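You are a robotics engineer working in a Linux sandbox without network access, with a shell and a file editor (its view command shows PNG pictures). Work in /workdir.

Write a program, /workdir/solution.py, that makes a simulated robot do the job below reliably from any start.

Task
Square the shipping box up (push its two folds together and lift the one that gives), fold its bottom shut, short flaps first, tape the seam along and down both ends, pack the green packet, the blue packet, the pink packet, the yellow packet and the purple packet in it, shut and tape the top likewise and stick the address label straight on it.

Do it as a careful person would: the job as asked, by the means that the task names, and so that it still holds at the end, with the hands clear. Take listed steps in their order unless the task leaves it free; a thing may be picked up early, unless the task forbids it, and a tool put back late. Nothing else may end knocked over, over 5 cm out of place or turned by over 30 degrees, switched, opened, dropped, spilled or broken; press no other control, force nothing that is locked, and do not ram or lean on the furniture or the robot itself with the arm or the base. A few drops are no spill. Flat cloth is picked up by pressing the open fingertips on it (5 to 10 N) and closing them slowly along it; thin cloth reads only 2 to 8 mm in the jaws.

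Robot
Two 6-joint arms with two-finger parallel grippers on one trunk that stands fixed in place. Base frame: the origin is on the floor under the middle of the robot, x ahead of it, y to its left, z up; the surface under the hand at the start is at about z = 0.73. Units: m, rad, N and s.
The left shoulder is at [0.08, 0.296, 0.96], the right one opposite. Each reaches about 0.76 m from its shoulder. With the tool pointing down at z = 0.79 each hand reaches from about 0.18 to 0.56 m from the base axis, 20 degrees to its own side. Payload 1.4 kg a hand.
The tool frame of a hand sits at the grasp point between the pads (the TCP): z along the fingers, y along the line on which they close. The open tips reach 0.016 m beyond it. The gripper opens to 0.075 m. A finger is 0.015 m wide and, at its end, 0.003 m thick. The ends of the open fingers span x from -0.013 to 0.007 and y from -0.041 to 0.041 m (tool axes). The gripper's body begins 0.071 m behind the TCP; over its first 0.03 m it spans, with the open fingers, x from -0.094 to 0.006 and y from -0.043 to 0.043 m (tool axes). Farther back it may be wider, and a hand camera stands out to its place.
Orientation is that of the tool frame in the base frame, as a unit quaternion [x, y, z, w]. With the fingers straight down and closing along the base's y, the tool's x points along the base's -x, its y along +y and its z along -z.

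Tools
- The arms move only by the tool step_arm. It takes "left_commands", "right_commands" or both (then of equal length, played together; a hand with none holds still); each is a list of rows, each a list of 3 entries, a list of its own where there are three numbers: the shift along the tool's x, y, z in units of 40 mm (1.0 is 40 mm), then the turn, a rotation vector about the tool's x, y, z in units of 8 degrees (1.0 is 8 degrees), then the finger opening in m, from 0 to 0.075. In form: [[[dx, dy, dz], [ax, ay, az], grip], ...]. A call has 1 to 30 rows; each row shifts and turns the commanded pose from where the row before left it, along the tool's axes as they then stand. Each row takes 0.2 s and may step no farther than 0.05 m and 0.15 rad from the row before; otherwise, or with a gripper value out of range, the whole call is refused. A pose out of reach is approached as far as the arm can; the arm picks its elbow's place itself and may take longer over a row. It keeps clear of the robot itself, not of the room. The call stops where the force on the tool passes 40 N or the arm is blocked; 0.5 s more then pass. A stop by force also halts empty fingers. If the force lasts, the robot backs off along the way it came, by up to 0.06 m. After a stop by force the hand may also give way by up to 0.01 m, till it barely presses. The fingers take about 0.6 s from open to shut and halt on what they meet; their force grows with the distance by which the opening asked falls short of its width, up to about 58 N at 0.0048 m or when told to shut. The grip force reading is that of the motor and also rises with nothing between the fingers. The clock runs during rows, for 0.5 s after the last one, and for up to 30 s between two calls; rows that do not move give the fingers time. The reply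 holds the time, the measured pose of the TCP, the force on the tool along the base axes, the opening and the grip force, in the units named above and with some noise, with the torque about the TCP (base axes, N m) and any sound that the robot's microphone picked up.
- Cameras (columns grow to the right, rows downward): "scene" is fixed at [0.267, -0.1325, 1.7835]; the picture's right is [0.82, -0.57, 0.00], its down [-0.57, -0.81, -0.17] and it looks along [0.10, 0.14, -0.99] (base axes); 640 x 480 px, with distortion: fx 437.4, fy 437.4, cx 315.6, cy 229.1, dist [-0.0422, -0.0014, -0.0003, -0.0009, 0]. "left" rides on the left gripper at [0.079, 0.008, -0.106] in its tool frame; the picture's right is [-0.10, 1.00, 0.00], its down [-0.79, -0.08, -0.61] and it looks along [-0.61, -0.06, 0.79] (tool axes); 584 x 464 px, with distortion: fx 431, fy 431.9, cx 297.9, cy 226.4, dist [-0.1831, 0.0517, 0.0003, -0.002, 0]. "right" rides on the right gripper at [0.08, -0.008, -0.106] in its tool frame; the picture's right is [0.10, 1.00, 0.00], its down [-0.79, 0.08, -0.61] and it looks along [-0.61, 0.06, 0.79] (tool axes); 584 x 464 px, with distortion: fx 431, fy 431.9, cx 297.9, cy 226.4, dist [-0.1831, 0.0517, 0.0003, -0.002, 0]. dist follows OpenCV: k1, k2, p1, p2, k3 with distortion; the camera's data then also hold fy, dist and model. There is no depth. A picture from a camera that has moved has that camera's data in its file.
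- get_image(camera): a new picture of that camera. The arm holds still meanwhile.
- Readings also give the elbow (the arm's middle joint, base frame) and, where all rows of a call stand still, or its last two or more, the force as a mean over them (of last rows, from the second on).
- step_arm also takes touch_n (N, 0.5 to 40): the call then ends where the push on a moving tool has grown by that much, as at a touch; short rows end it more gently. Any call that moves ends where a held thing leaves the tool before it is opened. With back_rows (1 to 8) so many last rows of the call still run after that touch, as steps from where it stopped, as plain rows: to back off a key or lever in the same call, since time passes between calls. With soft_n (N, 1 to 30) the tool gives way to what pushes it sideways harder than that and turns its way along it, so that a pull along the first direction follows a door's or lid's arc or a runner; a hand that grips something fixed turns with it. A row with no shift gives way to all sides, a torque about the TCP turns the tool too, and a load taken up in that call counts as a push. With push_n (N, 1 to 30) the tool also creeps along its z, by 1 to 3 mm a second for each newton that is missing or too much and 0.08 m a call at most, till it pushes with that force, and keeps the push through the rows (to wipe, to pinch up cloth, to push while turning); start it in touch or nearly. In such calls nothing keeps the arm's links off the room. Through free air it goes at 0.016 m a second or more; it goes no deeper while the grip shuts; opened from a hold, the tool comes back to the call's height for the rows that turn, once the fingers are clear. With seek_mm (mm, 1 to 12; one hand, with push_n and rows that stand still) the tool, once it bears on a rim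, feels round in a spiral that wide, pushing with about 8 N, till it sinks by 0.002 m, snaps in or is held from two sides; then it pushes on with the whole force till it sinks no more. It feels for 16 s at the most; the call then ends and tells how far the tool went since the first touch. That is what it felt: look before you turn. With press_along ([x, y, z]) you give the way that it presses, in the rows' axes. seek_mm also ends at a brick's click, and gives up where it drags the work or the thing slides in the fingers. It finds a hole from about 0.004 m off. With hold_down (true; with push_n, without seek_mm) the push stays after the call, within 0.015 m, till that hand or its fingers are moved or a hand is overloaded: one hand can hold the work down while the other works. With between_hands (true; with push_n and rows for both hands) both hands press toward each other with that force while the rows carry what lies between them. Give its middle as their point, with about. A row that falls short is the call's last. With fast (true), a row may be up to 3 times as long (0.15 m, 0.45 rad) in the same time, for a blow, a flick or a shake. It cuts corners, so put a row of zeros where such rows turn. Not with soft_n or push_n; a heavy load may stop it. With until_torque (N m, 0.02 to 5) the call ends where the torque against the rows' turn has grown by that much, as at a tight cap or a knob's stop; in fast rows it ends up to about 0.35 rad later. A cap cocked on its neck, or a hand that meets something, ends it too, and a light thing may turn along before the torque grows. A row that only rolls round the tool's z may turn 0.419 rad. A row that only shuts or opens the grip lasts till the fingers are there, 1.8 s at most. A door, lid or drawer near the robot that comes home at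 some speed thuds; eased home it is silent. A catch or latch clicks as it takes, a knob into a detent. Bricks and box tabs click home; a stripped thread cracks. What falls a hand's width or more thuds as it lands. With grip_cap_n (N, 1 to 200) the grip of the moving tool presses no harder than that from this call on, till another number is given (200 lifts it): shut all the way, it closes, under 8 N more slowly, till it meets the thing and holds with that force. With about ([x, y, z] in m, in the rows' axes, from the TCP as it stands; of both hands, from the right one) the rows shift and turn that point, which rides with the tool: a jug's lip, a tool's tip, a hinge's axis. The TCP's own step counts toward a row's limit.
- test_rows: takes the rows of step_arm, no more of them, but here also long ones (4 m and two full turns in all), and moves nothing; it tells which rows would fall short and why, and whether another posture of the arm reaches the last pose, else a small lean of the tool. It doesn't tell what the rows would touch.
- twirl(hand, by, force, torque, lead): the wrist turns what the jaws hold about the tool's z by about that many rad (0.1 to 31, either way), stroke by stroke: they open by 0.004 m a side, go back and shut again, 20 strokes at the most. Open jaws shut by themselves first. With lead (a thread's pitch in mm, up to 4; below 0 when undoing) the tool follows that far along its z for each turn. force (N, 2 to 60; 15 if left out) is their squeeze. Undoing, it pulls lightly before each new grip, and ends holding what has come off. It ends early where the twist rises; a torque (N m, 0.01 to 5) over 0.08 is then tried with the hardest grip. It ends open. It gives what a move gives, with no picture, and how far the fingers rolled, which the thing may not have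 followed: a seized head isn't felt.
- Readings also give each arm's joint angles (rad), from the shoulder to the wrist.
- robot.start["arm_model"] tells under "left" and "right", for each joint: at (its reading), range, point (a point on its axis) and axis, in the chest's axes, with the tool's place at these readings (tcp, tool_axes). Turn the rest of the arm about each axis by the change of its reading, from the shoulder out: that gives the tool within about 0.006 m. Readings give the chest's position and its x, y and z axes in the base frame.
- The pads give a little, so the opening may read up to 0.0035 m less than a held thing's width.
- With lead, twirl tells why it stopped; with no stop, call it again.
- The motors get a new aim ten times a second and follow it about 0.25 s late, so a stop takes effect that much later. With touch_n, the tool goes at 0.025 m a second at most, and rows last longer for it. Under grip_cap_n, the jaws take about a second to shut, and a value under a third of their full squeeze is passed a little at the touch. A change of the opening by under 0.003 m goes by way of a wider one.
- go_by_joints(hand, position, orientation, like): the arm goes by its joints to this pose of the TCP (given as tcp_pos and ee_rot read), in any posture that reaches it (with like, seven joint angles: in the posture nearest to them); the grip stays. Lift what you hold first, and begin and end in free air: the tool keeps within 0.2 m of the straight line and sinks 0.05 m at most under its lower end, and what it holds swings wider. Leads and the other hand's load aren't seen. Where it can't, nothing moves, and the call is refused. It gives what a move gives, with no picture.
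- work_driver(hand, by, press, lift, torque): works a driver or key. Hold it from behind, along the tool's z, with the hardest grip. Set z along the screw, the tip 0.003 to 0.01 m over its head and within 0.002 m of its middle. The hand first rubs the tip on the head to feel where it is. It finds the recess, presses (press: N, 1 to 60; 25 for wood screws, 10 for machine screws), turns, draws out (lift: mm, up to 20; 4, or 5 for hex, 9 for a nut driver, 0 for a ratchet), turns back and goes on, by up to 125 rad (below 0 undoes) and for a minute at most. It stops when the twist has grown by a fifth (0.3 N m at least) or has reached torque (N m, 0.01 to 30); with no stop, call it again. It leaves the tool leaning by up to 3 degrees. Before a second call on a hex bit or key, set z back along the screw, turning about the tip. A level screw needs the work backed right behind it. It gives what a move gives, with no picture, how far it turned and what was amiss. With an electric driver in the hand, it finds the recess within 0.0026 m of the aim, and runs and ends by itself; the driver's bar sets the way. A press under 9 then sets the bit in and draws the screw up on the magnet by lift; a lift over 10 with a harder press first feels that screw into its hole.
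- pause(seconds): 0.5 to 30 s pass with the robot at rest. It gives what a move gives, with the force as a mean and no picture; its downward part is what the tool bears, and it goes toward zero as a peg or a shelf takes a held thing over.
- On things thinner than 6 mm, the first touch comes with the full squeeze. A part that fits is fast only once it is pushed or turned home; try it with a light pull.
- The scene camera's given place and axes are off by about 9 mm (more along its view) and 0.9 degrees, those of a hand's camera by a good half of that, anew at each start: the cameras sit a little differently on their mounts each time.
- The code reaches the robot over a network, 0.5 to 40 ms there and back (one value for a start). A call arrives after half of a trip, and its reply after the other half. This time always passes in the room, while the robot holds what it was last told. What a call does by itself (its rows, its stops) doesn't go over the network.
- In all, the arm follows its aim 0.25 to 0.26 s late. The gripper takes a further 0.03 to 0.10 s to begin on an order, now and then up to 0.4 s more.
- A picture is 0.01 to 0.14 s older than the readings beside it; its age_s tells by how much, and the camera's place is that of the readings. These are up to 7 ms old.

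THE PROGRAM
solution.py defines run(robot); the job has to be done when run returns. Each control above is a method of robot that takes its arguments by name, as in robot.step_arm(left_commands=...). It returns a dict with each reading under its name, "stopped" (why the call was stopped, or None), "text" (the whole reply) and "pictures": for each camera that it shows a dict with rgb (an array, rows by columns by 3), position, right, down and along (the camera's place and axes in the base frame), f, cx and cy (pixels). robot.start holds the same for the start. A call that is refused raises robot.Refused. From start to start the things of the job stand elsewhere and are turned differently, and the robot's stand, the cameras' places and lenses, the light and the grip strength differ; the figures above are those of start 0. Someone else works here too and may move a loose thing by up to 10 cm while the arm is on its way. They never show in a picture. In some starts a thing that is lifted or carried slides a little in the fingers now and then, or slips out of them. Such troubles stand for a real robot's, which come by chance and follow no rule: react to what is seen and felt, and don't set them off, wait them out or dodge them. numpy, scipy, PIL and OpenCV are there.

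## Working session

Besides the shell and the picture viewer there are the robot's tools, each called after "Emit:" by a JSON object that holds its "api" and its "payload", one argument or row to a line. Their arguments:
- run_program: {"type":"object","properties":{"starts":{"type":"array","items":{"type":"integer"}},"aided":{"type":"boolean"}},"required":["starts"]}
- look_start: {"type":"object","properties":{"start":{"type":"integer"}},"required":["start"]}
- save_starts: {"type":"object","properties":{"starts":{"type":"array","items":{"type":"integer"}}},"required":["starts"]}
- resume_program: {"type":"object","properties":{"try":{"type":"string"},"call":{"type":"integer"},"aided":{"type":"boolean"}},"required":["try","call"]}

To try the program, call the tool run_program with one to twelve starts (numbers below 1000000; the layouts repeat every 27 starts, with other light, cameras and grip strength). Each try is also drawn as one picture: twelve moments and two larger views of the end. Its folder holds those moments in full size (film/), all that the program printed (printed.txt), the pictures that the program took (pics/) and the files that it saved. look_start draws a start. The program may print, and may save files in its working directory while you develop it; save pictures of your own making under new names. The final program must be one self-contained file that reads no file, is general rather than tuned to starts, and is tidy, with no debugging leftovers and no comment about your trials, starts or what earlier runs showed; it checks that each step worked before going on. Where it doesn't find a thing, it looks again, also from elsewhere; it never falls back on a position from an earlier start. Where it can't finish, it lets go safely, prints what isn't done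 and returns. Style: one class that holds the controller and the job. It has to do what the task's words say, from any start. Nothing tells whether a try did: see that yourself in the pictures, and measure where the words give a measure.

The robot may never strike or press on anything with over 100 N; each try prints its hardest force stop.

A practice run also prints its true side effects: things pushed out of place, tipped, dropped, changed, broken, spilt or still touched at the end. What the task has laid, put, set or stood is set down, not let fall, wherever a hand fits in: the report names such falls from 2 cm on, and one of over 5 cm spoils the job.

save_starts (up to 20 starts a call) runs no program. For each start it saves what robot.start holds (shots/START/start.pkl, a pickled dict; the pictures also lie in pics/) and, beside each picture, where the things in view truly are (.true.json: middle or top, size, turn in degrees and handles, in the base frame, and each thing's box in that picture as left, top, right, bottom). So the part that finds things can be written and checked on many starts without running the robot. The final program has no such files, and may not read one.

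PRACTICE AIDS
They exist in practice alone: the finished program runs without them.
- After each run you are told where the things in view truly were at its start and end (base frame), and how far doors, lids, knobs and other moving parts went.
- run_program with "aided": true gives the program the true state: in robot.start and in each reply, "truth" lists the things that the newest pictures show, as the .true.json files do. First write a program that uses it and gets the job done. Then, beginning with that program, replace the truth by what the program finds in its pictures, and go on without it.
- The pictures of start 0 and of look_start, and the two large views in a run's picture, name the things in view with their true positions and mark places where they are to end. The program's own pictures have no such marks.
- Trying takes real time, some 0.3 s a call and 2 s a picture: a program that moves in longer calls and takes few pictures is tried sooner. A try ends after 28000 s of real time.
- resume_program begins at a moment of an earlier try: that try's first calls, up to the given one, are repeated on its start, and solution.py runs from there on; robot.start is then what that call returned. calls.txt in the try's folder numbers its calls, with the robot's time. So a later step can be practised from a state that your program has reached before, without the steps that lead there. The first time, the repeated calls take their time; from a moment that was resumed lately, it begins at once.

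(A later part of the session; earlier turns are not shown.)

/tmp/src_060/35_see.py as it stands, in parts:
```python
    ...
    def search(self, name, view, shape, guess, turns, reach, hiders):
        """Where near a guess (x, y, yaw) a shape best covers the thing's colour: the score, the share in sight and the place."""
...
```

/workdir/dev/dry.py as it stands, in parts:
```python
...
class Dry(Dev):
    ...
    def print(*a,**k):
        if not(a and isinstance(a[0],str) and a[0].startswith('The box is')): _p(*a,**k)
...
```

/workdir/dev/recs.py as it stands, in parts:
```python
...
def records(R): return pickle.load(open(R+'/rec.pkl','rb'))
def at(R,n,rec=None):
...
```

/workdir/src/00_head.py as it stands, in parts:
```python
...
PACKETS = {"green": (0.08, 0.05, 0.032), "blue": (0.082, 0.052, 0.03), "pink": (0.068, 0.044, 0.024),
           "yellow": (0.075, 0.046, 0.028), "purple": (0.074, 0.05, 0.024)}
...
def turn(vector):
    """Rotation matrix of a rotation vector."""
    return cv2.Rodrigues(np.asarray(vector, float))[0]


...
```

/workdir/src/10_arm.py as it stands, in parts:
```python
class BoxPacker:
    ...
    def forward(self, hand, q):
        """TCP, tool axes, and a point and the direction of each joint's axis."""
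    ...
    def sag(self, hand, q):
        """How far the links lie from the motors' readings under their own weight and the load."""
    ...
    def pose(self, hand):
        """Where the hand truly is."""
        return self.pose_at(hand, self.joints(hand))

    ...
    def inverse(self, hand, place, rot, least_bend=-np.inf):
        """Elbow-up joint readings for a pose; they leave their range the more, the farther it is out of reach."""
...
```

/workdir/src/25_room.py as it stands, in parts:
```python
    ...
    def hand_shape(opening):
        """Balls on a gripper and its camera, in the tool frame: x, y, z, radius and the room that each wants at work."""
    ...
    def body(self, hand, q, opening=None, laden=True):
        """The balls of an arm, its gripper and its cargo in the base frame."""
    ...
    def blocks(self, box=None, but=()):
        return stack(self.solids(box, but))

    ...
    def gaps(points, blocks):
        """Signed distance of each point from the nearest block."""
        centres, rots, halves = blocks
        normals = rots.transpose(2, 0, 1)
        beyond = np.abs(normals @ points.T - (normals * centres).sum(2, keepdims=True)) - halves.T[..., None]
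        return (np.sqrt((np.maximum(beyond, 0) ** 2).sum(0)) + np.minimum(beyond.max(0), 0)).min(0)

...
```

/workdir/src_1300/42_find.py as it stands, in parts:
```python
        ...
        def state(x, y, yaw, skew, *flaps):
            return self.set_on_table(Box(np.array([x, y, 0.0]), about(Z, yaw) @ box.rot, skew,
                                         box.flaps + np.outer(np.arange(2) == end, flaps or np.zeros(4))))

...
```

```bash
cd /workdir; cat src/50_turn* src/60_gun*; sed -n 112,159p src/42_find*
```

```text
    # ---------------------------------------------------------------- turning the box

    def rolled(self, pair, x, y, bearing):
        """States of the box as it is lifted, rolled a quarter turn away and set down, with its axis on a new bearing."""
        box, axis = self.box, self.box.rot[:, int(pair == LONG)]
        axis = axis * np.sign(axis[1])
        return [self.set_on_table(box._replace(centre=box.centre + ([x, y, 0] - box.centre) * share,
                                               rot=about(Z, (bearing - heading(axis)) * share) @ about(axis, 90 * share) @ box.rot), lift)
                for share, lift in zip(ROLLING, LIFTS)]

    def plan_roll(self, pair, states):
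        """Routes that hold the box between two walls as in a lathe: open fingertips drive it and shut ones are a pivot.

        Till flaps keep the box square, the driving fingertips have to lie across the creases.
        """
        scenes, raised = [self.blocks(state) for state in states], 0.015 * (pair == LONG and abs(self.box.rot[2, 2]) < 0.5)
        grips = {hand: [(centre + rot @ [0, raised, CARD / 2 + 0.025 * (k in (0, len(states) - 1))], rot)
                        for k, (centre, rot, _) in enumerate(self.panels(state)[self.side_for(hand, pair)] for state in states)]
                 for hand in HANDS}

        def drive(hand, spin, *leans):
            return [touch(point, rot @ about(Z, spin) @ about(Y, 180 + np.interp(share, [0, 1], leans)), OPEN)
                    for (point, rot), share in zip(grips[hand], ROLLING)]

        def pivot(hand, spin, across, down):
            return [touch(point, about(Z, heading(-rot[:, 2]) + across) @ about(Y, 90 + down) @ about(Z, spin), 0.0)
                    for point, rot in grips[hand]]

        plans = []
        for driver in HANDS:
            resting = self.choose(OTHER[driver], partial(pivot, OTHER[driver]), [-110, -35, 0], [110, 35, 40], scenes, tries=200)
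            for spin, play in ((90, 30), (-90, 30)) if pair == SHORT else ((0, 60), (-110, 60), (110, 60)):
                plans.append({OTHER[driver]: resting, driver: self.choose(
                    driver, partial(drive, driver), [spin - play, -42, -42], [spin + play, 42, 42], scenes, tries=150)})
                if plans[-1][driver].score >= min(resting.score, 0.9):
                    break
            if min(choice.score for choice in plans[-1].values()) > 0.9:
                break
        return max(plans, key=lambda plan: min(choice.score for choice in plan.values()))

    def roll_box(self, pair, first):
        """Roll the box a quarter turn, to a place near a first choice."""
        _, values, choices = self.find_spot(lambda *values: self.box_room(self.rolled(pair, *values)),
                                            lambda *values: self.plan_roll(pair, self.rolled(pair, *values)),
                                            [0.31, 0.08, first[2] - 15], [0.45, 0.26, first[2] + 15], first)
        self.carry_box(choices, self.rolled(pair, *values)[-1])

    def carry_box(self, choices, result):
        """Squeeze the box between both hands and take it along their routes."""
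        self.approach("box", **choices)
        self.box, self.maybe = result, [self.box]
        routes = {hand: choice.route for hand, choice in choices.items()}
        pressed = {hand: [way._replace(push=unit(far.place + far.rot[:, 2] * 0.015 - way.place - way.rot[:, 2] * 0.015) * SQUEEZE)
                          for way, far in zip(routes[hand], routes[OTHER[hand]])] for hand in HANDS}
        self.move(0.04, **{hand: [routes[hand][1], pressed[hand][1]] for hand in HANDS})
        self.move(0.08, **{hand: route[2:-1] for hand, route in pressed.items()})
        self.move(0.05, **{hand: route[-2:] for hand, route in routes.items()})
        self.take_stock()

    def stand_on_top(self):
        """Turn the squared box till its bottom is up."""
        self.square()
        if self.box.rot[2, 2] > -0.5:
            self.roll_box(SHORT, (0.38, 0.15, 90))
        self.check(self.box.rot[2, 2] < -0.5, "the box hasn't turned")

    def turn_over(self):
        """Turn the box onto an end wall and on till it stands on its bottom."""
        self.take_stock()
        if self.box.rot[2, 2] < -0.5:
            self.roll_box(LONG, (0.39, 0.16, 107))
        if abs(self.box.rot[2, 2]) < 0.5:
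            self.roll_box(LONG, (0.38, 0.11, 115))
        self.check(self.box.rot[2, 2] > 0.5, "the box hasn't turned")

    def plan_steer(self, states):
        """The best route for either hand that pinches an upright long flap and slides the box."""
        states = [states[0], *states, states[-1]]
        scenes, plans = [self.blocks(state) for state in states], []

        def route(index, spin, along, lean):
            return [touch(centre + rot @ [along, FLAP / 2 - depth, 0], axes(-rot[:, 1], rot[:, 2] * spin) @ about(Y, lean), 0.04)
                    for (centre, rot, _), depth in zip((self.upper_flap(state, index) for state in states), [-0.025] + [0.02] * 5 + [-0.025])]

        for hand in HANDS:
            for index in LONG:
                plans += [(hand, self.choose(hand, partial(route, index, spin), [-0.08, -60], [0.08, 60], scenes, tries=40)) for spin in (1, -1)]
        return dict([max(plans, key=lambda plan: plan[1].score)])

    def steer(self, x, y, swing):
        """Slide the box to a place, swinging it round: by an upright long flap, or else between both hands."""
        if self.flap_angle(LONG) > 20:
            states = self.slid(x, y, swing, ROLLING)
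            return self.carry_box(self.plan_roll(LONG, states), states[-1])
        states = self.slid(x, y, swing)
        (hand, choice), = self.plan_steer(states).items()
        if choice.score < 0.5:
            states = self.slid(*states[2].centre[:2], swing / 2)
            (hand, choice), = self.plan_steer(states).items()
        self.approach("box", **{hand: choice})
        self.box, self.maybe = states[-1], states[:-1:2]
        self.move(0.07, **{hand: choice.route[1]})
        self.fingers(4, **{hand: 0.0})
        self.move(0.1, wait=1, **{hand: [way._replace(opening=0.0) for way in choice.route[2:-1]]})
        self.fingers(3, **{hand: 0.04})
        self.move(0.1, **{hand: choice.route[-1]})
        self.take_stock()

    def bring_box(self, low, high, first, fit, plan):
        """Steer the box to a place and a heading of its seam where it has room and is fit for the work, unless it is so already.

        fit() rates the box's place quickly and plan() finds routes for it. Returns those for the place it ends in.
        """
        def states(x, y, bearing):
            return self.slid(x, y, bearing - heading(self.seam()[1][:, 0]))

        def there(rate, *values):
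            with self.supposing(states(*values)[-1]):
                return rate()

        def room(x, y, bearing):
            return min(self.box_room(states(x, y, bearing)), there(fit, x, y, bearing),
                       *(there(fit, x + off, y, bearing + askew) + 0.35 for off in (-0.007, 0.007) for askew in (-2, 2)))

        wanted = 0.6
        for _ in range(4):
            if fit() > wanted:
                choices = plan()
                if min(choice.score for choice in choices.values()) > wanted:
                    return choices
            score, first, _ = self.find_spot(room, partial(there, plan), low, high, first)
            wanted = min(wanted, score - 0.25)
            self.check(score > 0, "there is no room to work on the box")
            self.steer(*first[:2], first[2] - heading(self.seam()[1][:, 0]))
        raise Setback("the box doesn't get to its place")

    # ---------------------------------------------------------------- the tape gun

    @staticmethod
    def gun_grasp(lean, backward):
        """The TCP and the tool's axes in the gun's frame."""
        return touch(HANDLE, leaning(lean, 0, 180 * backward))[:2]

    def hold_gun(self, place, tool):
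        """Note that the left hand holds the gun, with its TCP and its axes so in the gun's frame."""
        ring = np.array([(np.cos(a), np.sin(a), 0) for a in np.arange(0, 6.28, 0.524)])
        outline = np.vstack([ROLL + ring * ROLL_RADIUS, [(0.1, -0.05, 0), (0.127, -0.026, 0), (-0.02, -0.035, 0)]])
        points = np.vstack([outline + Z * GUN_HEIGHT, outline - Z * GUN_HEIGHT])
        want = np.minimum(BERTH, 0.06 * np.linalg.norm((points - ROLLER)[:, :2], axis=1))
        balls = np.vstack([np.c_[points, 0 * want, want], [(*ROLLER + Z * z, ROLLER_RADIUS, 0) for z in (-0.018, 0.018)],
                           [(u, -0.0175, 0, 0.016, 0.01) for u in (-0.14, -0.11, -0.08)]])
        balls[:, :3] = (balls[:, :3] - place) @ tool
        self.gun_hold, self.holding["left"], self.cargo["left"] = (place, tool), "gun", balls
        self.load["left"] = (GUN_MASS, (GUN_BALANCE - place) @ tool)

    def gun_way(self, place, rot, point=np.zeros(3), push=np.zeros(3)):
        """The waypoint that brings a point of the held gun to a place, pushing there."""
        arm = rot @ (point - self.gun_hold[0])
        return Way(place - arm, rot @ self.gun_hold[1], 0.0, np.r_[push, cross(arm, push)])

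    def gun_pose(self):
        place, tool = self.pose("left")
        rot = tool @ self.gun_hold[1].T
        return place - rot @ self.gun_hold[0], rot

    def sight_gun(self, tolerance):
        """See from the rim of its roll and the foot of its handle how the gun has slid in the jaws.

        Returns how far that has shifted the roller, and notes it if it is more than a tolerance.
        """
        view, (centre, rot), (place, tool) = self.look("left"), self.gun_pose(), self.gun_hold
        red, blue, _ = np.moveaxis(self.colours(view) - self.grey["left"], -1, 0) / 0.6
        outward = spun(2, np.radians(np.linspace(160, 235, 16)))[:, :, 0]
        edges = (np.clip(-blue, 0, 1), RIM + outward * RIM_RADIUS, outward), (np.clip(red + blue, 0, 1), FOOT, X)
        slip, spread = np.zeros(4), np.array([0.1, 0.006, 0.0007, 0.003])
        for share in (1, 0.4, 0.15, 0.05):
            slips = slip + self.random.normal(0, share, (4000, 4)) * spread

            def seen(image, points):
                slid = place + slips[:, None, 1:] + (points - place) @ spun(1, -slips[:, 0])
                return self.sample(image, self.project(view, centre + slid @ rot.T)).mean(1)

            contrast = np.mean([[seen(image, points - out * step) - seen(image, points + out * step) for image, points, out in edges]
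                                for step in (0.0003, 0.0008, 0.0016)], 0)
            best = np.argmax(contrast.sum(0) - 0.02 * ((slips / spread) ** 2).sum(1))
            slip = slips[best]
        pivot = spun(1, slip[0])
        shift = np.linalg.norm((pivot - UPRIGHT) @ (ROLLER - place) + slip[1:]) * (contrast[0, best] > 0.3)
        if shift > tolerance:
            self.hold_gun(place - slip[1:] @ pivot, pivot.T @ tool)
        return shift

    def plan_grasps(self, *grasps, floor=-np.inf):
        """The route through grasps of the gun, each from above; they are given as its pose, a lean and whether it is backward."""
        route = [Way(centre + rot @ place + Z * height, rot @ tool, 0.05)
                 for (centre, rot), *grasp in grasps for place, tool in [self.gun_grasp(*grasp)] for height in (0.07, 0.0)]
        return self.rate("left", route, [self.blocks(but=["gun"])] * len(route), None, floor)

    def take_gun(self, choice):
        """Grasp the gun by its handle and lift it."""
        self.approach("gun", left=choice)
        centre, rot = self.things["gun"]
        self.move(0.08, left=choice.route[1])
        self.fingers(5, left=0.0)
        self.check(0.015 < self.state["left_finger_gap"] < 0.028, "the fingers have missed the gun's handle")
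        place, tool = self.pose("left")
        place, tool = rot.T @ (place - centre), rot.T @ tool
        self.hold_gun(np.array([place[0], HANDLE[1], place[2]]), axes(tool[:, 2] * [1, 0, 1], Y * tool[1, 1]))
        self.move(0.05, left=self.gun_way(centre + Z * 0.06, rot))

    def lay_gun(self, centre, rot):
        self.travel("left", self.posture("left", *self.gun_way(centre + Z * 0.07, rot)[:2]), speed=0.15)
        self.move(0.06, left=self.gun_way(centre + Z * 0.016, rot))
        self.move(0.02, left=self.gun_way(centre - Z * 0.002, rot))
        centre, rot = self.gun_pose()
        self.things["gun"] = np.r_[centre[:2], HEIGHTS["gun"]], about(Z, heading(rot[:, 0]))
        self.let_go("left")
        self.fingers(2, left=0.0)
        self.fingers(4, left=0.05)
        place, tool = self.target("left")
        self.move(0.08, left=Way(place + Z * 0.07, tool))

    def gun_reach(self, pose):
        """How well the hand can grasp the gun if it lies so."""
        return max(self.plan_grasps((pose, lean, backward))[0] for backward, leans in LEANS.items() for lean in np.linspace(*leans, 4))

    def ready_grasp(self):
        return Choice(*self.plan_grasps((self.things["gun"], BACKWARD_LEAN, True)), None)

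    def stow_gun(self, left_of):
        """See that the gun lies to the left of a line and, if that can be, so that the hand can take it backward for taping."""
        def outline(pose):
            return self.edge_points(placed(SOLIDS["gun"], *pose), 0.025)[0]

        def pose(x, y, yaw):
            centre, rot = np.array([x, 0.0, HEIGHTS["gun"]]), about(Z, yaw)
            return centre + Y * (left_of + y - outline((centre, rot))[:, 1].min()), rot

        def judge(ready, backward, floor, lean, *values):
            there = pose(*values)
            room = min(self.clearance(placed(SOLIDS["gun"], *there), ["gun"]), (outline(there)[:, 0].min() - self.edge) / BERTH)
            score, route, path = self.plan_grasps((self.things["gun"], lean, backward), (there, lean, backward),
                                                  *[(there, BACKWARD_LEAN, True)] * ready, floor=np.inf if room < floor else floor)
            return min(score, room), route, path

        if "gun" in self.lost:
            self.take_stock("gun")
        if self.gun_reach(self.things["gun"]) < 0.4:
            self.drag("gun", self.gun_reach)
        clear = outline(self.things["gun"])[:, 1].min() > left_of - 0.025
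        if clear and self.ready_grasp().score > 0.5:
            return
        for ready, backward in ((True, False), (True, True), (False, False), (False, True))[:2 if clear else 4]:
            least, most = LEANS[backward]
            choice = self.best_of(partial(judge, ready, backward), [least, 0.33, 0, -100], [most, 0.58, 0.08, 30], [20, 0.48, 0, -30], 400)
            if choice.score > 0.35:
                self.take_gun(choice)
                self.lay_gun(*pose(*choice.values[1:]))
                return
        self.check(clear, "there is no place for the gun")

    def return_gun(self):
        """Put the gun back where it lay."""
        def judge(backward, floor, lean):
            return self.plan_grasps((self.things["gun"], lean, backward), (self.gun_home, lean, backward), floor=floor)

        for _ in range(4):
            self.take_stock("gun")
            (centre, rot), (home, home_rot) = self.things["gun"], self.gun_home
            if np.linalg.norm(centre - home) < 0.02 and np.linalg.norm(turn_of(rot @ home_rot.T)) < 0.2:
                return
            choice = max((self.best_of(partial(judge, backward), [least], [most], [20], 30) for backward, (least, most) in LEANS.items()),
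                         key=lambda choice: choice.score)
            if choice.score > 0.2:
                self.take_gun(choice)
                self.lay_gun(*self.gun_home)
            else:
                self.stow_gun(self.box.centre[1] + 0.25)
        raise Setback("the gun doesn't get back to its place")
    def survey(self, name, views, tolerance):
        """Follow a thing in some views and the others in the first. Returns its share in sight, and which have moved."""
        seen, moved = self.follow(name, views, tolerance)
        others = [other for other in ("box", *self.things) if other != name and other not in self.holding.values()]
        return seen, [name] * moved + [other for other in others if self.follow(other, views[:1], 0.007)[1] and other not in self.lost]

    def take_stock(self, name="box", closely=False):
        """Bring the poses up to date. Till the wanted thing is well in sight, the arms make way and then look for themselves."""
        for count, hand in enumerate((None, None) * (not closely) + self.free_hands() * 3, 2 * closely):
            if count == 1:
                self.park()
            around = self.pose_of(name)[0] + self.random.normal(0, 0.012 * count, 3) * [1, 1, 0]
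            views = [self.look("scene")] + (self.peek(hand, around) if hand else [])
            if self.survey(name, views, 0.0)[0] > (0.3 if count else 0.8 if self.maybe else 0.6):
                self.maybe = []
                return
        raise Setback("the %s isn't in sight" % NAMES[name])

    def confirm(self, name, hand):
        """See that things are where they were; a small one is also looked at from the hand that goes for it."""
        views = [self.look(camera) for camera in (["scene"] if name == "box" else ["scene", hand])]
        moved = self.survey(name, views, 0.004 if name == "box" else 0.0)[1] if self.alarms < 3 else []
        self.alarms = self.alarms + 1 if moved else 0
        self.check(not moved, "not where it was: " + ", ".join(moved))

    def peek(self, hand, point, nearest=0.22):
        """A picture of a point from a hand, if it finds a place from which the point shows above its fingers."""
        self.park(OTHER[hand])
        scene, (eye, lens), other = self.blocks(), self.mount[hand], self.body(OTHER[hand], self.goal[OTHER[hand]])
        ahead = heading(point - ARM_ROOT * [1, SIDE[hand], 1])

        def judge(floor, yaw, pitch, roll, distance):
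            sight = about(Z, yaw) @ about(Y, 90 + pitch) @ about(Z, roll)
            place, tool = point - sight[:, 2] * distance, sight @ about(X, -13) @ lens.T
            hidden = self.first_hit(place, (point + 0.1 * (place - point))[None], scene)[0] < 1
            score, route, path = self.rate(hand, [Way(place - tool @ eye, tool, self.grip[hand])], [scene], [other], floor)
            return score - hidden, route, path

        choice = self.best_of(judge, [ahead - 45, 35, -180, nearest], [ahead + 45, 85, 180, nearest + 0.15], enough=1.4)
        if choice.score < 0.7:
            return []
        self.travel(hand, choice.path[0])
        return [self.look(hand)]

    def park(self, *hands):
        """Move some hands, or both, out of the way, unless they are holding the flaps."""
        for hand in sorted(set(hands or HANDS) & set(self.free_hands()), key=lambda hand: -self.pose(hand)[0][2]):
            self.travel(hand, PARK)
```

```bash
cd /workdir; cat dev/recs.py dev/ed.py; ls dev/worlds; grep -nE "SETBACK|STEP|APPROACH|PLACE|DRAG" runs/060_start128/log.txt | cut -c1-170 | head -90
```

```text
import sys,glob,pickle,os
os.environ['OMP_NUM_THREADS']=os.environ['OPENBLAS_NUM_THREADS']='1'
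exec(compile(''.join(open(f).read() for f in sorted(glob.glob('/workdir/src/*.py')))+open('/workdir/dev/harness.py').read(),'sol','exec'))
DRY=True
class Stub:
    Refused=ValueError
    start=pickle.load(open('/workdir/shots/0/start.pkl','rb'))
def records(R): return pickle.load(open(R+'/rec.pkl','rb'))
def at(R,n,rec=None):
    "a Dev as it stood after call n of a run"
    rec=[r for r in rec or records(R) if r['n']<=n]; cwd=os.getcwd(); os.chdir('/tmp'); d=Dev(Stub()); os.chdir(cwd); d.out=sys.stdout
    S=pickle.load(open(R+'/ck_end.pkl','rb')); S.update(rec[-1]['snap'])
    d.__dict__.update({k:unplain(v) for k,v in S.items() if k not in d.SKIP}); d.state=[x for x in rec if 'left_tcp_pos' in x['reply']][-1]['reply']
    d.cargo={h:np.zeros((0,5)) for h in HANDS}
    if d.holding['left']=='gun': d.hold_gun(*d.gun_hold)
    for r in rec[-3:]: d.calls=r['n']; d.see(r['reply'])
    return d
def view(R,n,d,rec=None):
    r=[r for r in rec or records(R) if r['n']==n][0]; v=dict(r['view']); v['rgb']=np.ascontiguousarray(cv2.imread('%s/v%04d_%s.png'%(R,n,v['name']))[:,:,::-1]); v['clear']=d.clear_of_robot(v); return v
def show_fit(b,name,view,blocks,hiders,s=2,reach=0.005,pad=25):
    pts,dirs=b.edge_points(blocks); i,sd,off,w=b.find_edges(name,view,pts,dirs,stack(blocks),stack(hiders),reach)
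    im=(255*(view['rgb']/255)**0.7).astype('u1'); im[view['clear']==0]//=2; im=cv2.resize(im,None,fx=s,fy=s,interpolation=cv2.INTER_CUBIC)
    for p,q,ww in zip(b.project(view,pts[i]),b.project(view,pts[i]+sd*off[:,None]),w):
        cv2.circle(im,tuple(((p+.5)*s).astype(int)),1,(0,0,255),-1); cv2.circle(im,tuple(((q+.5)*s).astype(int)),2,(255,int(255*ww),0),-1)
    P=b.project(view,pts); P=P[(P>-90).all(1)]
    if len(P):
        lo=np.maximum((P.min(0)-pad)*s,0).astype(int); hi=((P.max(0)+pad)*s).astype(int); im=im[lo[1]:hi[1],lo[0]:hi[0]]
    return im[:,:,::-1]
def sheet(ims,h=300,f='/workdir/v/m.png'):
    ims=[cv2.resize(i,None,fx=h/i.shape[0],fy=h/i.shape[0]) for i in ims if i.size]; cv2.imwrite(f,np.hstack(ims))
import glob
def sub(f,a,b,n=1):
    f=glob.glob('/workdir/src/%s*'%f)[0]; s=open(f).read(); assert s.count(a)>=1,(f,a); assert n is None or s.count(a)==n,(f,a,s.count(a)); open(f,'w').write(s.replace(a,b))
def cut(f,a,z,b):
    "replace from a up to (not including) z"
    f=glob.glob('/workdir/src/%s*'%f)[0]; s=open(f).read(); i=s.index(a); k=s.index(z,i+1) if z else len(s); open(f,'w').write(s[:i]+b+s[k:])
0.pkl
1.pkl
10.pkl
11.pkl
12.pkl
13.pkl
14.pkl
15.pkl
16.pkl
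17.pkl
18.pkl
19.pkl
2.pkl
20.pkl
21.pkl
22.pkl
23.pkl
24.pkl
25.pkl
26.pkl
3.pkl
4.pkl
5.pkl
6.pkl
7.pkl
8.pkl
9.pkl
1:#0 STEP 0 finding the things t=0 cpu=0
39:#58 STEP 1 squaring the box t=70 cpu=21
42:#59 APPROACH take_gun gun left 1.00 [ 18.35   0.49   0.   -26.47]
63:#72 APPROACH slide_flat box left 1.00 [-0.03 -0.04 15.    0.    0.  ] right 1.00 [-0.03 -0.28 15.   20.    0.  ]
78:#82 APPROACH open_box box left 1.50  right 1.50 
90:#89 SETBACK stopped in row 3 (right hand): the arm was blocked; the commanded pose is now the measured one heed_stop < send < move < move_both < pop_open < open_box < 
111:#100 APPROACH open_box box left 1.50  right 1.50 
123:#107 SETBACK stopped in row 3 (right hand): the arm was blocked; the commanded pose is now the measured one heed_stop < send < move < move_both < pop_open < open_box 
144:#118 APPROACH open_box box left 1.50  right 1.50 
175:#134 APPROACH carry_box box right 1.00 [85.62 -4.15 36.57] left 0.84 [102.36 -38.1  -42.  ]
190:#141 STEP 2 sealing the bottom t=287 cpu=65
194:#142 APPROACH fold_short box right 1.00 [157.12  33.4   57.78  51.36  25.07  33.17   9.37  11.01] left 0.93 [138.63  -1.66  44.52  49.38  14.16 -34.71 -14.85 -17.23]
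216:#152 APPROACH steer box right 1.00 [ -0.07 -48.65]
233:#160 APPROACH fold_long box right 0.59 [ 0.08 54.   42.   70.01 18.18] left 0.79 [ 54.06  39.94  61.51  60.     1.58  38.2   17.79 -20.56]
253:#171 APPROACH take_gun gun left 1.50 
271:#185 SETBACK a pose is out of reach heed_stop < send < move < roll_tape < tape_seam < seal
294:#200 APPROACH take_gun gun left 1.47 
312:#213 SETBACK a pose is out of reach heed_stop < send < move < roll_tape < tape_seam < seal
335:#228 APPROACH take_gun gun left 1.39 
353:#241 SETBACK a pose is out of reach heed_stop < send < move < roll_tape < tape_seam < seal
378:#258 APPROACH take_gun gun left 1.33 
396:#271 SETBACK a pose is out of reach heed_stop < send < move < roll_tape < tape_seam < seal
420:#285 APPROACH carry_box box right 1.00 [ 92.27 -27.11  27.19] left 1.00 [-49.39  20.01  23.35]
433:#292 APPROACH fold_long box right 0.68 [ 0.08 54.   42.   66.8  13.97] left 0.79 [111.96 -16.25  53.96  59.44   3.82  12.49  22.4   20.94]
452:#303 APPROACH take_gun gun left 1.25 
499:#334 STEP 3 laying the tape gun down t=838 cpu=293
510:#342 STEP 4 turning the box over t=861 cpu=293
514:#343 APPROACH carry_box box left 1.00 [-28.    -9.09  19.97] right 0.97 [-22.86  30.55  10.7 ]
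530:#350 APPROACH carry_box box right 1.00 [ 66.17 -26.86  39.73] left 1.00 [142.5   29.78  20.58]
543:#357 STEP 5 packing the green packet t=913 cpu=312
547:#358 APPROACH steer box left 1.00 [0. 0.]
570:#369 APPROACH steer box left 1.00 [0. 0.]
591:#379 PLACE green left held 0 0.47 [ 3.434  3.222  3.429  0.002  0.007 48.    29.383 11.187  0.009 -0.002]
592:#379 PLACE green right held 0 -0.11 [ 23.03   -0.848   0.018   0.004   0.001  26.183 -21.061  -1.226  -0.047   0.02 ]
593:#379 PLACE green left held 52 0.46 [  0.779   1.01    0.145  -0.      0.005 -11.59   40.     11.864  -0.     -0.026]
594:#379 APPROACH grasp green left 0.72 [52.   18.    3.08]
670:#412 STEP 6 packing the blue packet t=1041 cpu=357
691:#429 PLACE blue left held 0 0.53 [ 3.326 25.759  1.757 -0.004  0.011 42.274 -3.11   6.859 -0.019 -0.039]
692:#429 PLACE blue right held 0 0.42 [  4.119 -22.534  -4.873   0.007   0.004  10.839   1.302  -3.234  -0.014   0.04 ]
693:#429 PLACE blue left held 43 0.48 [ 2.661 21.062  1.69   0.003  0.004 18.094  0.086  7.38  -0.011  0.001]
694:#429 APPROACH grasp blue left 0.87 [42.59  0.7   0.09]
748:#457 STEP 7 packing the pink packet t=1149 cpu=392
768:#474 PLACE pink left held 0 0.66 [  2.259  -0.574  -3.128   0.001   0.014 -17.058  20.784   7.897   0.03   -0.007]
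769:#474 PLACE pink right held 0 0.72 [ 2.971 -4.899 -0.401 -0.001  0.013 36.293 13.026  0.334  0.038  0.013]
770:#474 PLACE pink left held 49 0.58 [ 2.16   8.372  1.71  -0.006  0.012 18.189 22.557 -7.588 -0.008  0.025]
771:#474 APPROACH grasp pink left 0.56 [49.13 17.18 12.  ]
835:#520 STEP 8 packing the yellow packet t=1303 cpu=428
872:#553 PLACE yellow left held 0 0.62 [-1.006  6.432 -0.405  0.004  0.014 48.    15.149  9.848 -0.05  -0.001]
873:#553 PLACE yellow right held 0 0.72 [ 1.083  5.887  0.34   0.     0.014 32.661 -3.747  4.648  0.006 -0.018]
874:#553 APPROACH drag yellow left 0.99 [ -0.01  -0.   -66.99 -12.14  53.12  15.96]
896:#563 DRAGGED yellow [ 0.69 -0.07] [ 0.69 -0.07]
897:#563 APPROACH drag yellow left 1.14 [ -0.     0.    66.95 -42.77  53.52  20.08]
918:#572 DRAGGED yellow [ 0.69 -0.07] [ 0.685 -0.066]
919:#572 APPROACH drag yellow left 1.14 [ -0.     0.   -99.46 -21.95  51.18  19.46]
940:#581 DRAGGED yellow [ 0.685 -0.066] [ 0.683 -0.066]
941:#581 APPROACH drag yellow left 1.16 [ -0.    -0.    76.3  -45.93  50.58  19.52]
960:#590 DRAGGED yellow [ 0.683 -0.066] [ 0.684 -0.066]
961:#590 PLACE yellow right held 42 0.72 [ 0.301 -6.429  3.302  0.008  0.014 31.244  2.854  1.11  -0.011  0.006]
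962:#590 APPROACH grasp yellow right -1.52 [ 42.22  -1.23 -10.12]
963:#590 SETBACK there is no room to get at the yellow packet approach < approach < grasp < fetch < pack
972:#594 PLACE yellow left held 0 0.60 [-0.121  4.259  0.48   0.001  0.014 36.126 -2.531 12.     0.     0.022]
973:#594 PLACE yellow right held 0 0.76 [ 0.554 -7.217 -0.979  0.003  0.014 32.446  4.839 -2.245 -0.047  0.028]
974:#594 APPROACH drag yellow left 1.15 [ -0.    -0.    68.16 -47.13  50.98  20.45]
994:#603 DRAGGED yellow [ 0.684 -0.066] [ 0.683 -0.066]
995:#603 APPROACH drag yellow left 1.16 [  0.     0.   132.67 -45.23  51.05  20.  ]
1004:#609 SETBACK stopped in row 5 (left hand): the force on the tool passed its limit at 40 N (the readings are from after the stop); the commanded pose is now the measu
1021:#616 PLACE yellow left held 0 0.57 [ -0.197  -4.637   2.834   0.002   0.013   4.23  -29.476   0.819   0.003  -0.019]
1022:#616 PLACE yellow right held 0 0.77 [  0.064 -11.564   1.215   0.003   0.014  22.754   4.144   4.842  -0.042  -0.04 ]
1023:#616 APPROACH drag yellow left 1.15 [ -0.    -0.   115.26 -40.93  50.85  19.95]
1032:#622 SETBACK stopped in row 4 (left hand): the force on the tool passed its limit at 40 N (the readings are from after the stop); the commanded pose is now the measu
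1050:#629 PLACE yellow left held 0 0.56 [  0.24  -11.486   2.225   0.      0.014  -0.586 -38.027  -5.518   0.02    0.021]
1051:#629 PLACE yellow right held 0 0.73 [ 0.968 -9.494  1.838  0.     0.013 33.559  9.824 -7.631  0.014 -0.012]
1052:#629 APPROACH drag yellow left 1.13 [  0.     0.   -48.11 -26.1   55.06  20.21]
1072:#638 DRAGGED yellow [ 0.687 -0.068] [ 0.676 -0.06 ]
1073:#638 APPROACH drag yellow left 1.16 [   0.      0.   -110.24  -20.1    47.21   20.66]
1093:#647 DRAGGED yellow [ 0.676 -0.06 ] [ 0.651 -0.037]
1094:#647 APPROACH drag yellow left 1.15 [ -0.     0.   107.34 -50.94  44.32  29.06]
1112:#656 DRAGGED yellow [ 0.651 -0.037] [ 0.619 -0.009]
1113:#656 APPROACH drag yellow left 1.21 [  -0.      0.   -105.36  -25.87   31.91   20.24]
1129:#665 DRAGGED yellow [ 0.619 -0.009] [0.586 0.025]
1130:#665 APPROACH drag yellow left 1.24 [ -0.    -0.    95.45 -45.49  19.76  21.52]
1147:#674 DRAGGED yellow [0.586 0.025] [0.532 0.103]
1148:#674 APPROACH drag yellow left 1.25 [  0.     0.     0.   -22.64  20.    20.  ]
1164:#683 DRAGGED yellow [0.532 0.103] [0.526 0.061]
1165:#683 SETBACK the yellow packet doesn't lie flat choose_pick < pack
1174:#687 PLACE yellow left held 0 0.55 [ -0.352 -10.529   1.053   0.002   0.014  44.114   4.619  -9.668   0.053  -0.006]
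1175:#687 PLACE yellow right held 0 0.79 [ 0.408 -8.968  0.188  0.002  0.014 39.475  3.341 -1.41   0.017 -0.025]
1176:#687 APPROACH drag yellow left 1.25 [  0.    0.    0.  -27.1  20.   20. ]
1193:#696 DRAGGED yellow [0.526 0.061] [0.509 0.024]
1194:#696 APPROACH drag yellow left 1.25 [  0.     0.   -58.47 -53.4   19.99  19.62]
```

```bash
cd /workdir; cat > /tmp/q1.py <<'E'
exec(open('/workdir/dev/recs.py').read())
R='/workdir/runs/060_start128'; rec=records(R)
d=at(R,385,rec)
r=[x for x in rec if x['n']==387][0]
print([ (x['n'],x['name']) for x in rec if 383<=x['n']<=389])
d=at(R,386,rec); d.brushed=False
print(d.holding, d.things['green'][0], d.box.centre)
# cargo
d0=at(R,384,rec)
for n in (384,385,386): 
    dd=at(R,n,rec); print(n,dd.pose('left')[0],dd.holding, dd.state['left_finger_gap'])
(centre,rot),(tcp,tool)=d0.things['green'],d0.pose('left')
corners=np.array([(u,v,w) for u in(-1,0,1) for v in(-1,1) for w in(-1,1)])*PACKETS['green']/2@rot.T+centre
d.cargo['left']=np.c_[(corners-tcp)@tool,np.full((12,2),[0.012,0.0])]
p,Rr=d.forward('left',d.aim['left'])[:2]; blocks=d.blocks(); n0=len(d.hand_shape(0.0))
for row in r['kw']['left_commands']:
    p=p+Rr@np.array(row[0])*0.04; Rr=Rr@turn(np.radians(np.array(row[1])*8))
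    off=d.offset['left'].copy(); d.offset['left']=off*0; q=d.inverse('left',p,Rr); q=q+d.sag('left',q); d.offset['left']=off
    B=d.body('left',q); g=d.gaps(B[:,:3],blocks)-B[:,3]; k=g.argmin()
    print(p.round(3),'min gap %.0f ball %d (hand<%d, cargo<%d)'%(g[k]*1000,k,n0,n0+12),B[k,:3].round(3))
E
python3 /tmp/q1.py; sed -n 594,625p runs/060_start128/log.txt | cut -c1-220
```

```text
[(383, 'get_image'), (384, 'step_arm'), (385, 'step_arm'), (386, 'step_arm'), (387, 'step_arm'), (388, 'step_arm'), (389, 'step_arm')]
{'left': 'green', 'right': None} [0.712 0.262 0.746] [0.376 0.119 0.782]
384 [0.711 0.265 0.766] {'left': None, 'right': None} 0.0716
385 [0.711 0.265 0.763] {'left': None, 'right': None} 0.0513
386 [0.701 0.265 0.789] {'left': 'green', 'right': None} 0.0515
[0.683 0.276 0.818] min gap 30 ball 170 (hand<162, cargo<174) [0.697 0.187 0.797]
[0.671 0.249 0.843] min gap 45 ball 170 (hand<162, cargo<174) [0.682 0.163 0.817]
[0.654 0.224 0.867] min gap 51 ball 174 (hand<162, cargo<174) [0.186 0.278 1.034]
[0.634 0.203 0.891] min gap 47 ball 174 (hand<162, cargo<174) [0.176 0.271 1.046]
[0.609 0.184 0.914] min gap 44 ball 174 (hand<162, cargo<174) [0.164 0.265 1.057]
[0.582 0.17  0.937] min gap 42 ball 174 (hand<162, cargo<174) [0.151 0.262 1.066]
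[0.553 0.159 0.959] min gap 42 ball 174 (hand<162, cargo<174) [0.137 0.26  1.074]
[0.522 0.152 0.98 ] min gap 43 ball 174 (hand<162, cargo<174) [0.123 0.261 1.081]
[0.49  0.149 1.001] min gap 35 ball 170 (hand<162, cargo<174) [0.496 0.105 0.954]
[0.457 0.15  1.02 ] min gap 41 ball 170 (hand<162, cargo<174) [0.464 0.114 0.972]
[0.457 0.15  1.02 ] min gap 41 ball 170 (hand<162, cargo<174) [0.464 0.114 0.972]
[0.432 0.148 1.012] min gap 38 ball 170 (hand<162, cargo<174) [0.439 0.117 0.963]
[0.41  0.149 1.005] min gap 45 ball 172 (hand<162, cargo<174) [0.459 0.112 0.976]
[0.388 0.151 0.998] min gap 43 ball 172 (hand<162, cargo<174) [0.436 0.116 0.967]
#379 APPROACH grasp green left 0.72 [52.   18.    3.08]
#380   travel 970.4 |l [0.706 0.268 0.8  ] e[-3.  2. -3.] 1.0d F[ 2. -1. -1.] g71.6/0  
#383     see green 2 0.0 no merit 1.13 seen 0.26 off [-2.  1.  0.] err [-3.  1.  0.] 3
#383     see green 2 0.01 no merit 1.13 seen 0.26 off [-2.  1.  0.] err [-3.  1.  0.] 3
#383     see box 1 0.0 SURE merit 2.18 seen 1.00 off [ 0. -0.  0.] err [-5.  0. -0.] rot[0. 0. 2.] skew 90/88
#384   grasp 973.9 |l [0.711 0.265 0.766] e[ 3. -0.  9.] 1.9d F[ 0. -0. -2.] g71.6/0  
#384       T box [0.381 0.119 0.782] d[ 5. -0.  0.] rot[-0.  0. -2.] skew 88 0 -0 0 1
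#385   grasp 976.2 |l [0.711 0.265 0.763] e[ 3. -0.  5.] 1.8d F[-0. -0. -2.] g51.3/19  
#385       T box [0.381 0.119 0.782] d[ 5. -0.  0.] rot[-0.  0. -2.] skew 88 0 -0 0 1
#386   grasp 977.4 |l [0.701 0.265 0.789] e[ -7.  -1. -14.] 1.6d F[-1.  0.  1.] g51.5/18  
#386       T box [0.381 0.119 0.782] d[ 5. -0.  0.] rot[-0.  0. -2.] skew 88 0 -0 0 1 green in hand [ 8. -8. 18.] yaw -51 tilt 3
#387   travel 981.4 |l [0.383 0.118 0.988] e[ -9.   6. -14.] 2.4d F[-1.  0.  2.] g51.5/18  
#388   set_down 983.9 |l [0.391 0.099 0.853] e[18. -7. 12.] 4.9d F[-1.  1. -2.] g51.4/18  
#388       T box [0.281 0.129 0.78 ] d[-95.  10.  -2.] rot[ -2. -16.   8.] skew 88 0 -0 0 7 green in hand [ 5.  1. 23.] yaw -102 tilt 49
#389   set_down 985.6 |l [0.397 0.089 0.815] e[ 33. -14.  20.] 9.4d F[-3.  2. -2.] g51.4/18  
#389       T box [0.27  0.128 0.778] d[-106.    9.   -4.] rot[ -1. -11.   7.] skew 88 0 -0 0 10 green in hand [ 2.  2. 22.] yaw -96 tilt 46
#390   set_down 987.9 |l [0.406 0.102 0.794] e[ 38. -12.  19.] 9.6d F[-4.  1.  0.] g51.4/4  
#390       T box [0.266 0.13  0.778] d[-110.   11.   -4.] rot[-1. -9.  8.] skew 88 0 -0 0 4 green in hand [ 3.  2. 23.] yaw -94 tilt 44
#391   set_down 989.2 |l [0.409 0.101 0.796] e[ 42. -13.  21.] 10.3d F[-4.  1. -1.] g57.0/0  
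#391       T box [0.266 0.129 0.778] d[-110.   11.   -4.] rot[-1. -9.  8.] skew 88 0 -0 0 2
#392   fetch 992.0 |l [0.412 0.108 0.81 ] e[10. -5.  8.] 3.1d F[-0.  1. -2.] g0.0/38  
#392       T box [0.273 0.126 0.779] d[-103.    7.   -3.] rot[ -2. -11.   8.] skew 88 0 -0 0 3
#393   fetch 994.3 |l [0.431 0.107 0.796] e[ 50. -10.  27.] 13.4d F[-8. -0.  1.] g73.8/0  
#393       T box [0.265 0.127 0.778] d[-111.    8.   -4.] rot[-1. -9.  8.] skew 88 0 -0 0 2
#394   fetch 997.3 |l [0.39  0.115 1.001] e[-1.  3. -1.] 0.5d F[-2. -0.  2.] g58.4/0  
#394       T box [0.289 0.116 0.784] d[-87.  -3.   1.] rot[ -3. -20.   8.] skew 88 0 -0 2 1
#395   travel 1001.0 |l [0.287 0.389 1.08 ] e[-3. -0. -8.] 1.4d F[-1. -1.  3.] g58.4/0  
#396     see box 1 0.0 no merit 0.25 seen 1.00 off [ 2. -6.  0.] err [90. -3. -1.] rot[ 2. 20. -3.] skew 90/88
#396     see box 1 0.01 no merit 0.58 seen 0.98 off [-39.  -4.   0.] err [48. -2. -1.] rot[ 1. 20.  4.] skew 90/88
#396     see box 1 0.15 no merit 1.54 seen 0.91 off [-88.  -9.   0.] err [ 0. -6. -1.] rot[ 1. 20.  0.] skew 90/88
#396     see green 1 0.0 no merit -0.54 seen 0.93 off [0. 3. 0.] err [-94.  13.   7.] -4
#396     see green 1 0.01 no merit -0.53 seen 0.64 off [-30.  21.   0.] err [-124.   31.    7.] -4
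```

```bash
cd /workdir; sed -n 874,896p runs/060_start128/log.txt | cut -c1-200; sed -n 1052,1094p runs/060_start128/log.txt | grep -v see | cut -c1-200; sed -n 262,275p runs/060_start128/log.txt | cut -c1-330
```

```text
#553 APPROACH drag yellow left 0.99 [ -0.01  -0.   -66.99 -12.14  53.12  15.96]
#554   travel 1390.9 |r [ 0.241 -0.409  1.058] e[ 1.  1. -2.] 0.9d F[-1.  0.  1.] g0.3/40  
#555   travel 1395.7 |l [ 0.676 -0.084  0.804] e[ 1. -1. 12.] 1.3d F[ 3. -2. -3.] g0.0/40  
#558     see yellow 2 0.0 SURE merit 1.73 seen 0.76 off [ 5. -3.  0.] err [ 5. -3. -0.] 0
#558     see yellow 2 0.01 SURE merit 1.75 seen 0.74 off [ 5. -4.  0.] err [ 5. -3. -0.] -0
#558     see box 1 0.0 SURE merit 1.89 seen 0.48 off [-2.  6.  0.] err [-9. -2.  0.] rot[0. 4. 3.] skew 90/88
#558     see box 1 0.01 SURE merit 1.89 seen 0.47 off [-3.  6.  0.] err [-9. -2.  0.] rot[0. 4. 3.] skew 90/88
#559   drag 1400.1 |l [ 0.674 -0.082  0.767] e[-4.  3. -2.] 0.9d F[ 0. -0. -5.] g0.0/40  
#559       T box [0.266 0.094 0.782] d[ 7.  8. -0.] rot[-0. -4. -1.] skew 88 0 -1 -0 24
#560   drag 1405.5 |l [0.519 0.059 0.795] e[-3.  3. -3.] 0.7d F[-0.  0.  1.] g0.0/40  
#560       T box [0.266 0.094 0.782] d[ 7.  8. -0.] rot[-0. -4. -1.] skew 88 0 -1 -0 24
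#561     see box 1 0.0 SURE merit 1.98 seen 0.77 off [-1.  5.  0.] err [-8. -2.  0.] rot[0. 4. 3.] skew 90/88
#561     see box 1 0.01 SURE merit 1.98 seen 0.77 off [-1.  5.  0.] err [-8. -2.  0.] rot[0. 4. 3.] skew 90/88
#562   travel 1409.5 |l [0.291 0.392 1.087] e[ 1.  3. -1.] 0.3d F[-1. -1.  1.] g0.0/40  
#563     see yellow 1 0.0 no merit -0.54 seen 1.00 off [0. 0. 0.] err [-168.  141.   -0.] 0
#563     see yellow 1 0.01 no merit -0.54 seen 1.00 off [-39.  -3.   0.] err [-207.  138.   -0.] 0
#563     see yellow 1 0.5 SURE merit 2.06 seen 1.00 off [ 168. -141.    0.] err [ 0.  0. -0.] -0
#563     see yellow 1 0.5 no merit 1.05 seen 1.00 off [ 166. -142.    0.] err [-2. -1.  9.] 6
#563     see yellow 1 0.5 no merit 0.93 seen 1.00 off [ 154. -155.    0.] err [-13. -14.  23.] 0
#563     see box 1 0.0 SURE merit 1.94 seen 0.86 off [-0.  0.  0.] err [-8. -2.  0.] rot[0. 4. 3.] skew 90/88
#563     see box 1 0.01 SURE merit 1.94 seen 0.86 off [-0.  0.  0.] err [-8. -2.  0.] rot[0. 4. 3.] skew 90/88
#563       T box [0.266 0.095 0.782] d[ 8.  2. -0.] rot[-0. -4. -3.] skew 88 0 -1 -0 24 bl[  6. -44.  16.] 4/5 pi[-1. 21.  5.] 4/3
#563 DRAGGED yellow [ 0.69 -0.07] [ 0.69 -0.07]
#629 APPROACH drag yellow left 1.13 [  0.     0.   -48.11 -26.1   55.06  20.21]
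#630   travel 1585.2 |l [ 0.681 -0.067  0.804] e[ 0. -2. 12.] 1.0d F[ 1. -1. -2.] g0.0/40  
#634   drag 1589.9 |l [ 0.683 -0.069  0.766] e[-2. -1. -2.] 0.7d F[-1.  1. -2.] g0.0/40  
#634       T box [0.266 0.094 0.782] d[ 8.  1. -0.] rot[-0. -5. -3.] skew 88 0 -1 -0 24
#635   drag 1595.2 |l [0.529 0.077 0.794] e[ 1.  1. -3.] 0.7d F[-1.  1.  2.] g0.0/40  
#635       T box [0.266 0.094 0.782] d[ 8.  2. -0.] rot[-0. -5. -3.] skew 88 0 -1 -0 24
#637   travel 1599.0 |l [0.29  0.387 1.09 ] e[-1. -2.  2.] 0.6d F[ 1.  0. -1.] g0.0/40  
#638       T box [0.266 0.094 0.782] d[ 8.  2. -0.] rot[-0. -5. -3.] skew 88 0 -1 -0 24 bl[  6. -44.  16.] 3/6 pi[-0. 21.  4.] 2/3
#638 DRAGGED yellow [ 0.687 -0.068] [ 0.676 -0.06 ]
#638 APPROACH drag yellow left 1.16 [   0.      0.   -110.24  -20.1    47.21   20.66]
#639   travel 1609.0 |l [ 0.67  -0.064  0.803] e[ 0. -2. 10.] 0.4d F[ 3. -2. -2.] g0.0/40  
#643   drag 1613.2 |l [ 0.672 -0.065  0.77 ] e[-0. -1.  0.] 0.4d F[-0. -0. -3.] g0.0/41  
#643       T box [0.266 0.094 0.782] d[ 8.  1. -0.] rot[-0. -5. -3.] skew 88 0 -1 -0 24
#644   drag 1618.5 |l [0.572 0.12  0.795] e[-1. -2. -2.] 0.7d F[0. 1. 1.] g0.0/40  
#644       T box [0.266 0.094 0.782] d[ 8.  2. -0.] rot[-0. -5. -3.] skew 88 0 -1 -0 24
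#646   travel 1622.4 |l [0.292 0.391 1.088] e[ 1.  1. -0.] 0.9d F[-1. -1.  0.] g0.0/40  
#647       T box [0.266 0.095 0.782] d[ 8.  2. -0.] rot[-0. -5. -3.] skew 88 0 -1 -0 24 bl[  5. -43.  16.] 3/6 pi[-0. 21.  4.] 2/3
#647 DRAGGED yellow [ 0.676 -0.06 ] [ 0.651 -0.037]
#647 APPROACH drag yellow left 1.15 [ -0.     0.   107.34 -50.94  44.32  29.06]
#179   take_gun 429.2 |l [0.426 0.622 0.808] e[-3. -1. -6.] 0.8d F[-1. -0.  1.] g22.0/52  
#179       T box [0.396 0.076 0.866] d[-1.  2. -0.] rot[ 0. -0. -0.] skew 90 90 90 90 90 gun slip [ 3. -1.  1.]
#180   travel 441.1 |l [0.307 0.069 1.164] e[-1.  1.  0.] 0.3d F[ 0.  0. -0.] g22.0/52  
#181   travel 442.9 |l [ 0.245 -0.025  1.163] e[ 0.  1. -2.] 0.8d F[ 1. -1. -0.] g22.0/52  
#183 SIGHT shift 8.4 turned -2.0 true piv -0.9 roller off [-6. -4. -0.]
#184   tape_seam 446.2 |l [ 0.244 -0.022  1.083] e[-1.  3. -5.] 1.3d F[ 2. -3. -1.] g22.0/52  
#184       T box [0.396 0.076 0.866] d[-1.  1. -0.] rot[ 0.  0. -0.] skew 90 90 90 90 90 gun slip [-7. -3.  2.] roller [-147.    7.  -34.]
#185   tape_seam 450.0 |l [ 0.258 -0.019  1.063] e[  1.  -2. -37.] 0.6d F[-10.  28.   2.] g22.0/52  left hand out of reach, approached as far as the arm can: row 16 (row 16: the arm would meet the other arm; short by 0.02 m and 0.017 rad) heard: rip
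#185       T box [0.396 0.076 0.866] d[-1.  2. -0.] rot[-0. -0. -0.] skew 90 90 90 90 90 gun slip [-6.  1.  3.] roller [-134.   -4.  -54.]
#185 SETBACK a pose is out of reach heed_stop < send < move < roll_tape < tape_seam < seal
#185 RECOVER True True
#186   recover 451.5 |l [ 0.258 -0.019  1.062] e[ 0.  0. -2.] 0.3d F[-0.  0. -1.] g22.0/52  
#186       T box [0.396 0.076 0.866] d[-1.  2. -0.] rot[-0. -0. -0.] skew 90 90 90 90 90 gun slip [-7.  0.  3.]
#187   back_off 452.8 |l [0.245 0.    1.067] e[ -2.   1. -15.] 1.8d F[-2.  4. -0.] g22.0/52  
```

```bash
cd /workdir; cat > /tmp/q2.py <<'E'
import re,glob,numpy as np
for f in sorted(glob.glob('/workdir/runs/0[3-6]*/log.txt')):
    L=open(f).read().split('\n'); cur=None
    for l in L:
        m=re.search(r'APPROACH drag (\w+) (\w+) \S+ \[(.*?)\]',l)
        if m: cur=[m[1],m[2],np.array(m[3].split(),float),[]]
        m=re.search(r'  drag \S+ \|. \[(.*?)\] e\[(.*?)\].*F\[(.*?)\]',l)
        if m and cur: cur[3].append((np.array(m[1].split(),float),np.array(m[3].split(),float)))
        m=re.search(r'DRAGGED (\w+) \[(.*?)\] \[(.*?)\]',l)
        if m and cur and len(cur[3])>=2 and cur[0]!='gun' and len(cur[2])==6:
            a,b=np.array(m[2].split(),float),np.array(m[3].split(),float); want=np.linalg.norm((cur[3][-1][0]-cur[3][0][0])[:2]); got=np.linalg.norm(a-b)
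            print(f.split('/')[3],cur[0],cur[1],'spin %4.0f lean %2.0f>%2.0f'%(cur[2][2],cur[2][4],cur[2][5]),'want %3.0f got %3.0f'%(want*1000,got*1000),'Fz',cur[3][0][1][2],'<<<' if got<0.6*want else ''); cur=None
E
python3 /tmp/q2.py | sort -k7,7 | cut -c1-100
```

```text
060_start132 blue left spin -126 lean  0>19 want  36 got  37 Fz -4.0 
060_start132 blue left spin  -87 lean  2>17 want  37 got  37 Fz -4.0 
060_start132 blue left spin  -61 lean  7> 8 want  36 got  32 Fz -4.0 
060_start132 blue left spin  -68 lean  9> 2 want  40 got  40 Fz -4.0 
060_start132 blue left spin    9 lean 15>20 want  39 got  30 Fz -5.0 
060_start132 blue left spin -160 lean 19>15 want  37 got  34 Fz -3.0 
060_start132 blue left spin -159 lean 19>19 want  38 got  31 Fz -4.0 
060_start132 blue left spin -164 lean 19>19 want  39 got  37 Fz -4.0 
060_start117 blue left spin   55 lean 19>20 want  77 got  71 Fz -5.0 
060_start132 blue left spin    6 lean 19>20 want  37 got  28 Fz -5.0 
060_start132 blue left spin   10 lean 19>20 want  37 got  31 Fz -5.0 
060_start132 blue left spin -162 lean 20>19 want  43 got  32 Fz -3.0 
060_start128 yellow left spin    0 lean 20>20 want  51 got  41 Fz -1.0 
060_start128 yellow left spin    0 lean 20>20 want  55 got  42 Fz -1.0 
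060_start128 yellow left spin   34 lean 20>20 want  54 got  58 Fz -1.0 
060_start128 yellow left spin   65 lean 20>20 want  56 got   9 Fz -1.0 <<<
060_start128 yellow left spin  -58 lean 20>20 want  55 got  48 Fz -1.0 
060_start132 blue left spin    6 lean 20>20 want  37 got  30 Fz -5.0 
060_start128 yellow left spin   95 lean 20>22 want  62 got  95 Fz -1.0 
060_start132 blue left spin -165 lean 20>22 want  41 got  30 Fz -3.0 
060_start132 blue left spin -162 lean 21>18 want  40 got  32 Fz -3.0 
060_start117 purple left spin   94 lean 21>20 want  75 got  72 Fz -5.0 
060_start132 blue left spin    6 lean 21>21 want  39 got  27 Fz -5.0 
060_start132 blue left spin  -68 lean 22> 9 want 167 got 166 Fz -4.0 
060_start132 blue left spin   11 lean 22>19 want  40 got  28 Fz -5.0 
060_start132 blue left spin -163 lean 23>20 want  41 got  31 Fz -4.0 
060_start117 yellow right spin   95 lean 24>11 want 165 got 158 Fz -4.0 
060_start132 blue left spin   11 lean 25>18 want  40 got  31 Fz -4.0 
060_start132 blue left spin   10 lean 25>22 want  36 got  29 Fz -5.0 
060_start125 blue left spin  -98 lean 27>20 want 103 got  85 Fz -0.0 
060_start119 pink left spin -100 lean 28>20 want 116 got 112 Fz -4.0 
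060_start112 pink right spin  -25 lean 31>21 want 167 got 160 Fz -5.0 
060_start128 yellow left spin -105 lean 32>20 want  56 got  47 Fz -2.0 
060_start112 yellow left spin  -99 lean 34>21 want 166 got 164 Fz -3.0 
060_start120 pink left spin   84 lean 35>19 want 114 got 112 Fz -4.0 
060_start125 yellow left spin -117 lean 44>24 want  79 got  75 Fz -4.0 
060_start128 yellow left spin  107 lean 44>29 want  50 got  43 Fz 0.0 
060_start128 yellow left spin -110 lean 47>21 want 210 got  34 Fz -3.0 <<<
060_start128 yellow left spin  -99 lean 51>19 want 212 got   2 Fz -4.0 <<<
060_start128 yellow left spin   68 lean 51>20 want 210 got   1 Fz -5.0 <<<
060_start128 yellow left spin   76 lean 51>20 want 162 got   1 Fz -6.0 <<<
060_start128 yellow left spin  -67 lean 53>16 want 210 got   0 Fz -5.0 <<<
060_start128 yellow left spin   67 lean 54>20 want 211 got   6 Fz -5.0 <<<
060_start128 yellow left spin  -48 lean 55>20 want 212 got  14 Fz -2.0 <<<
```

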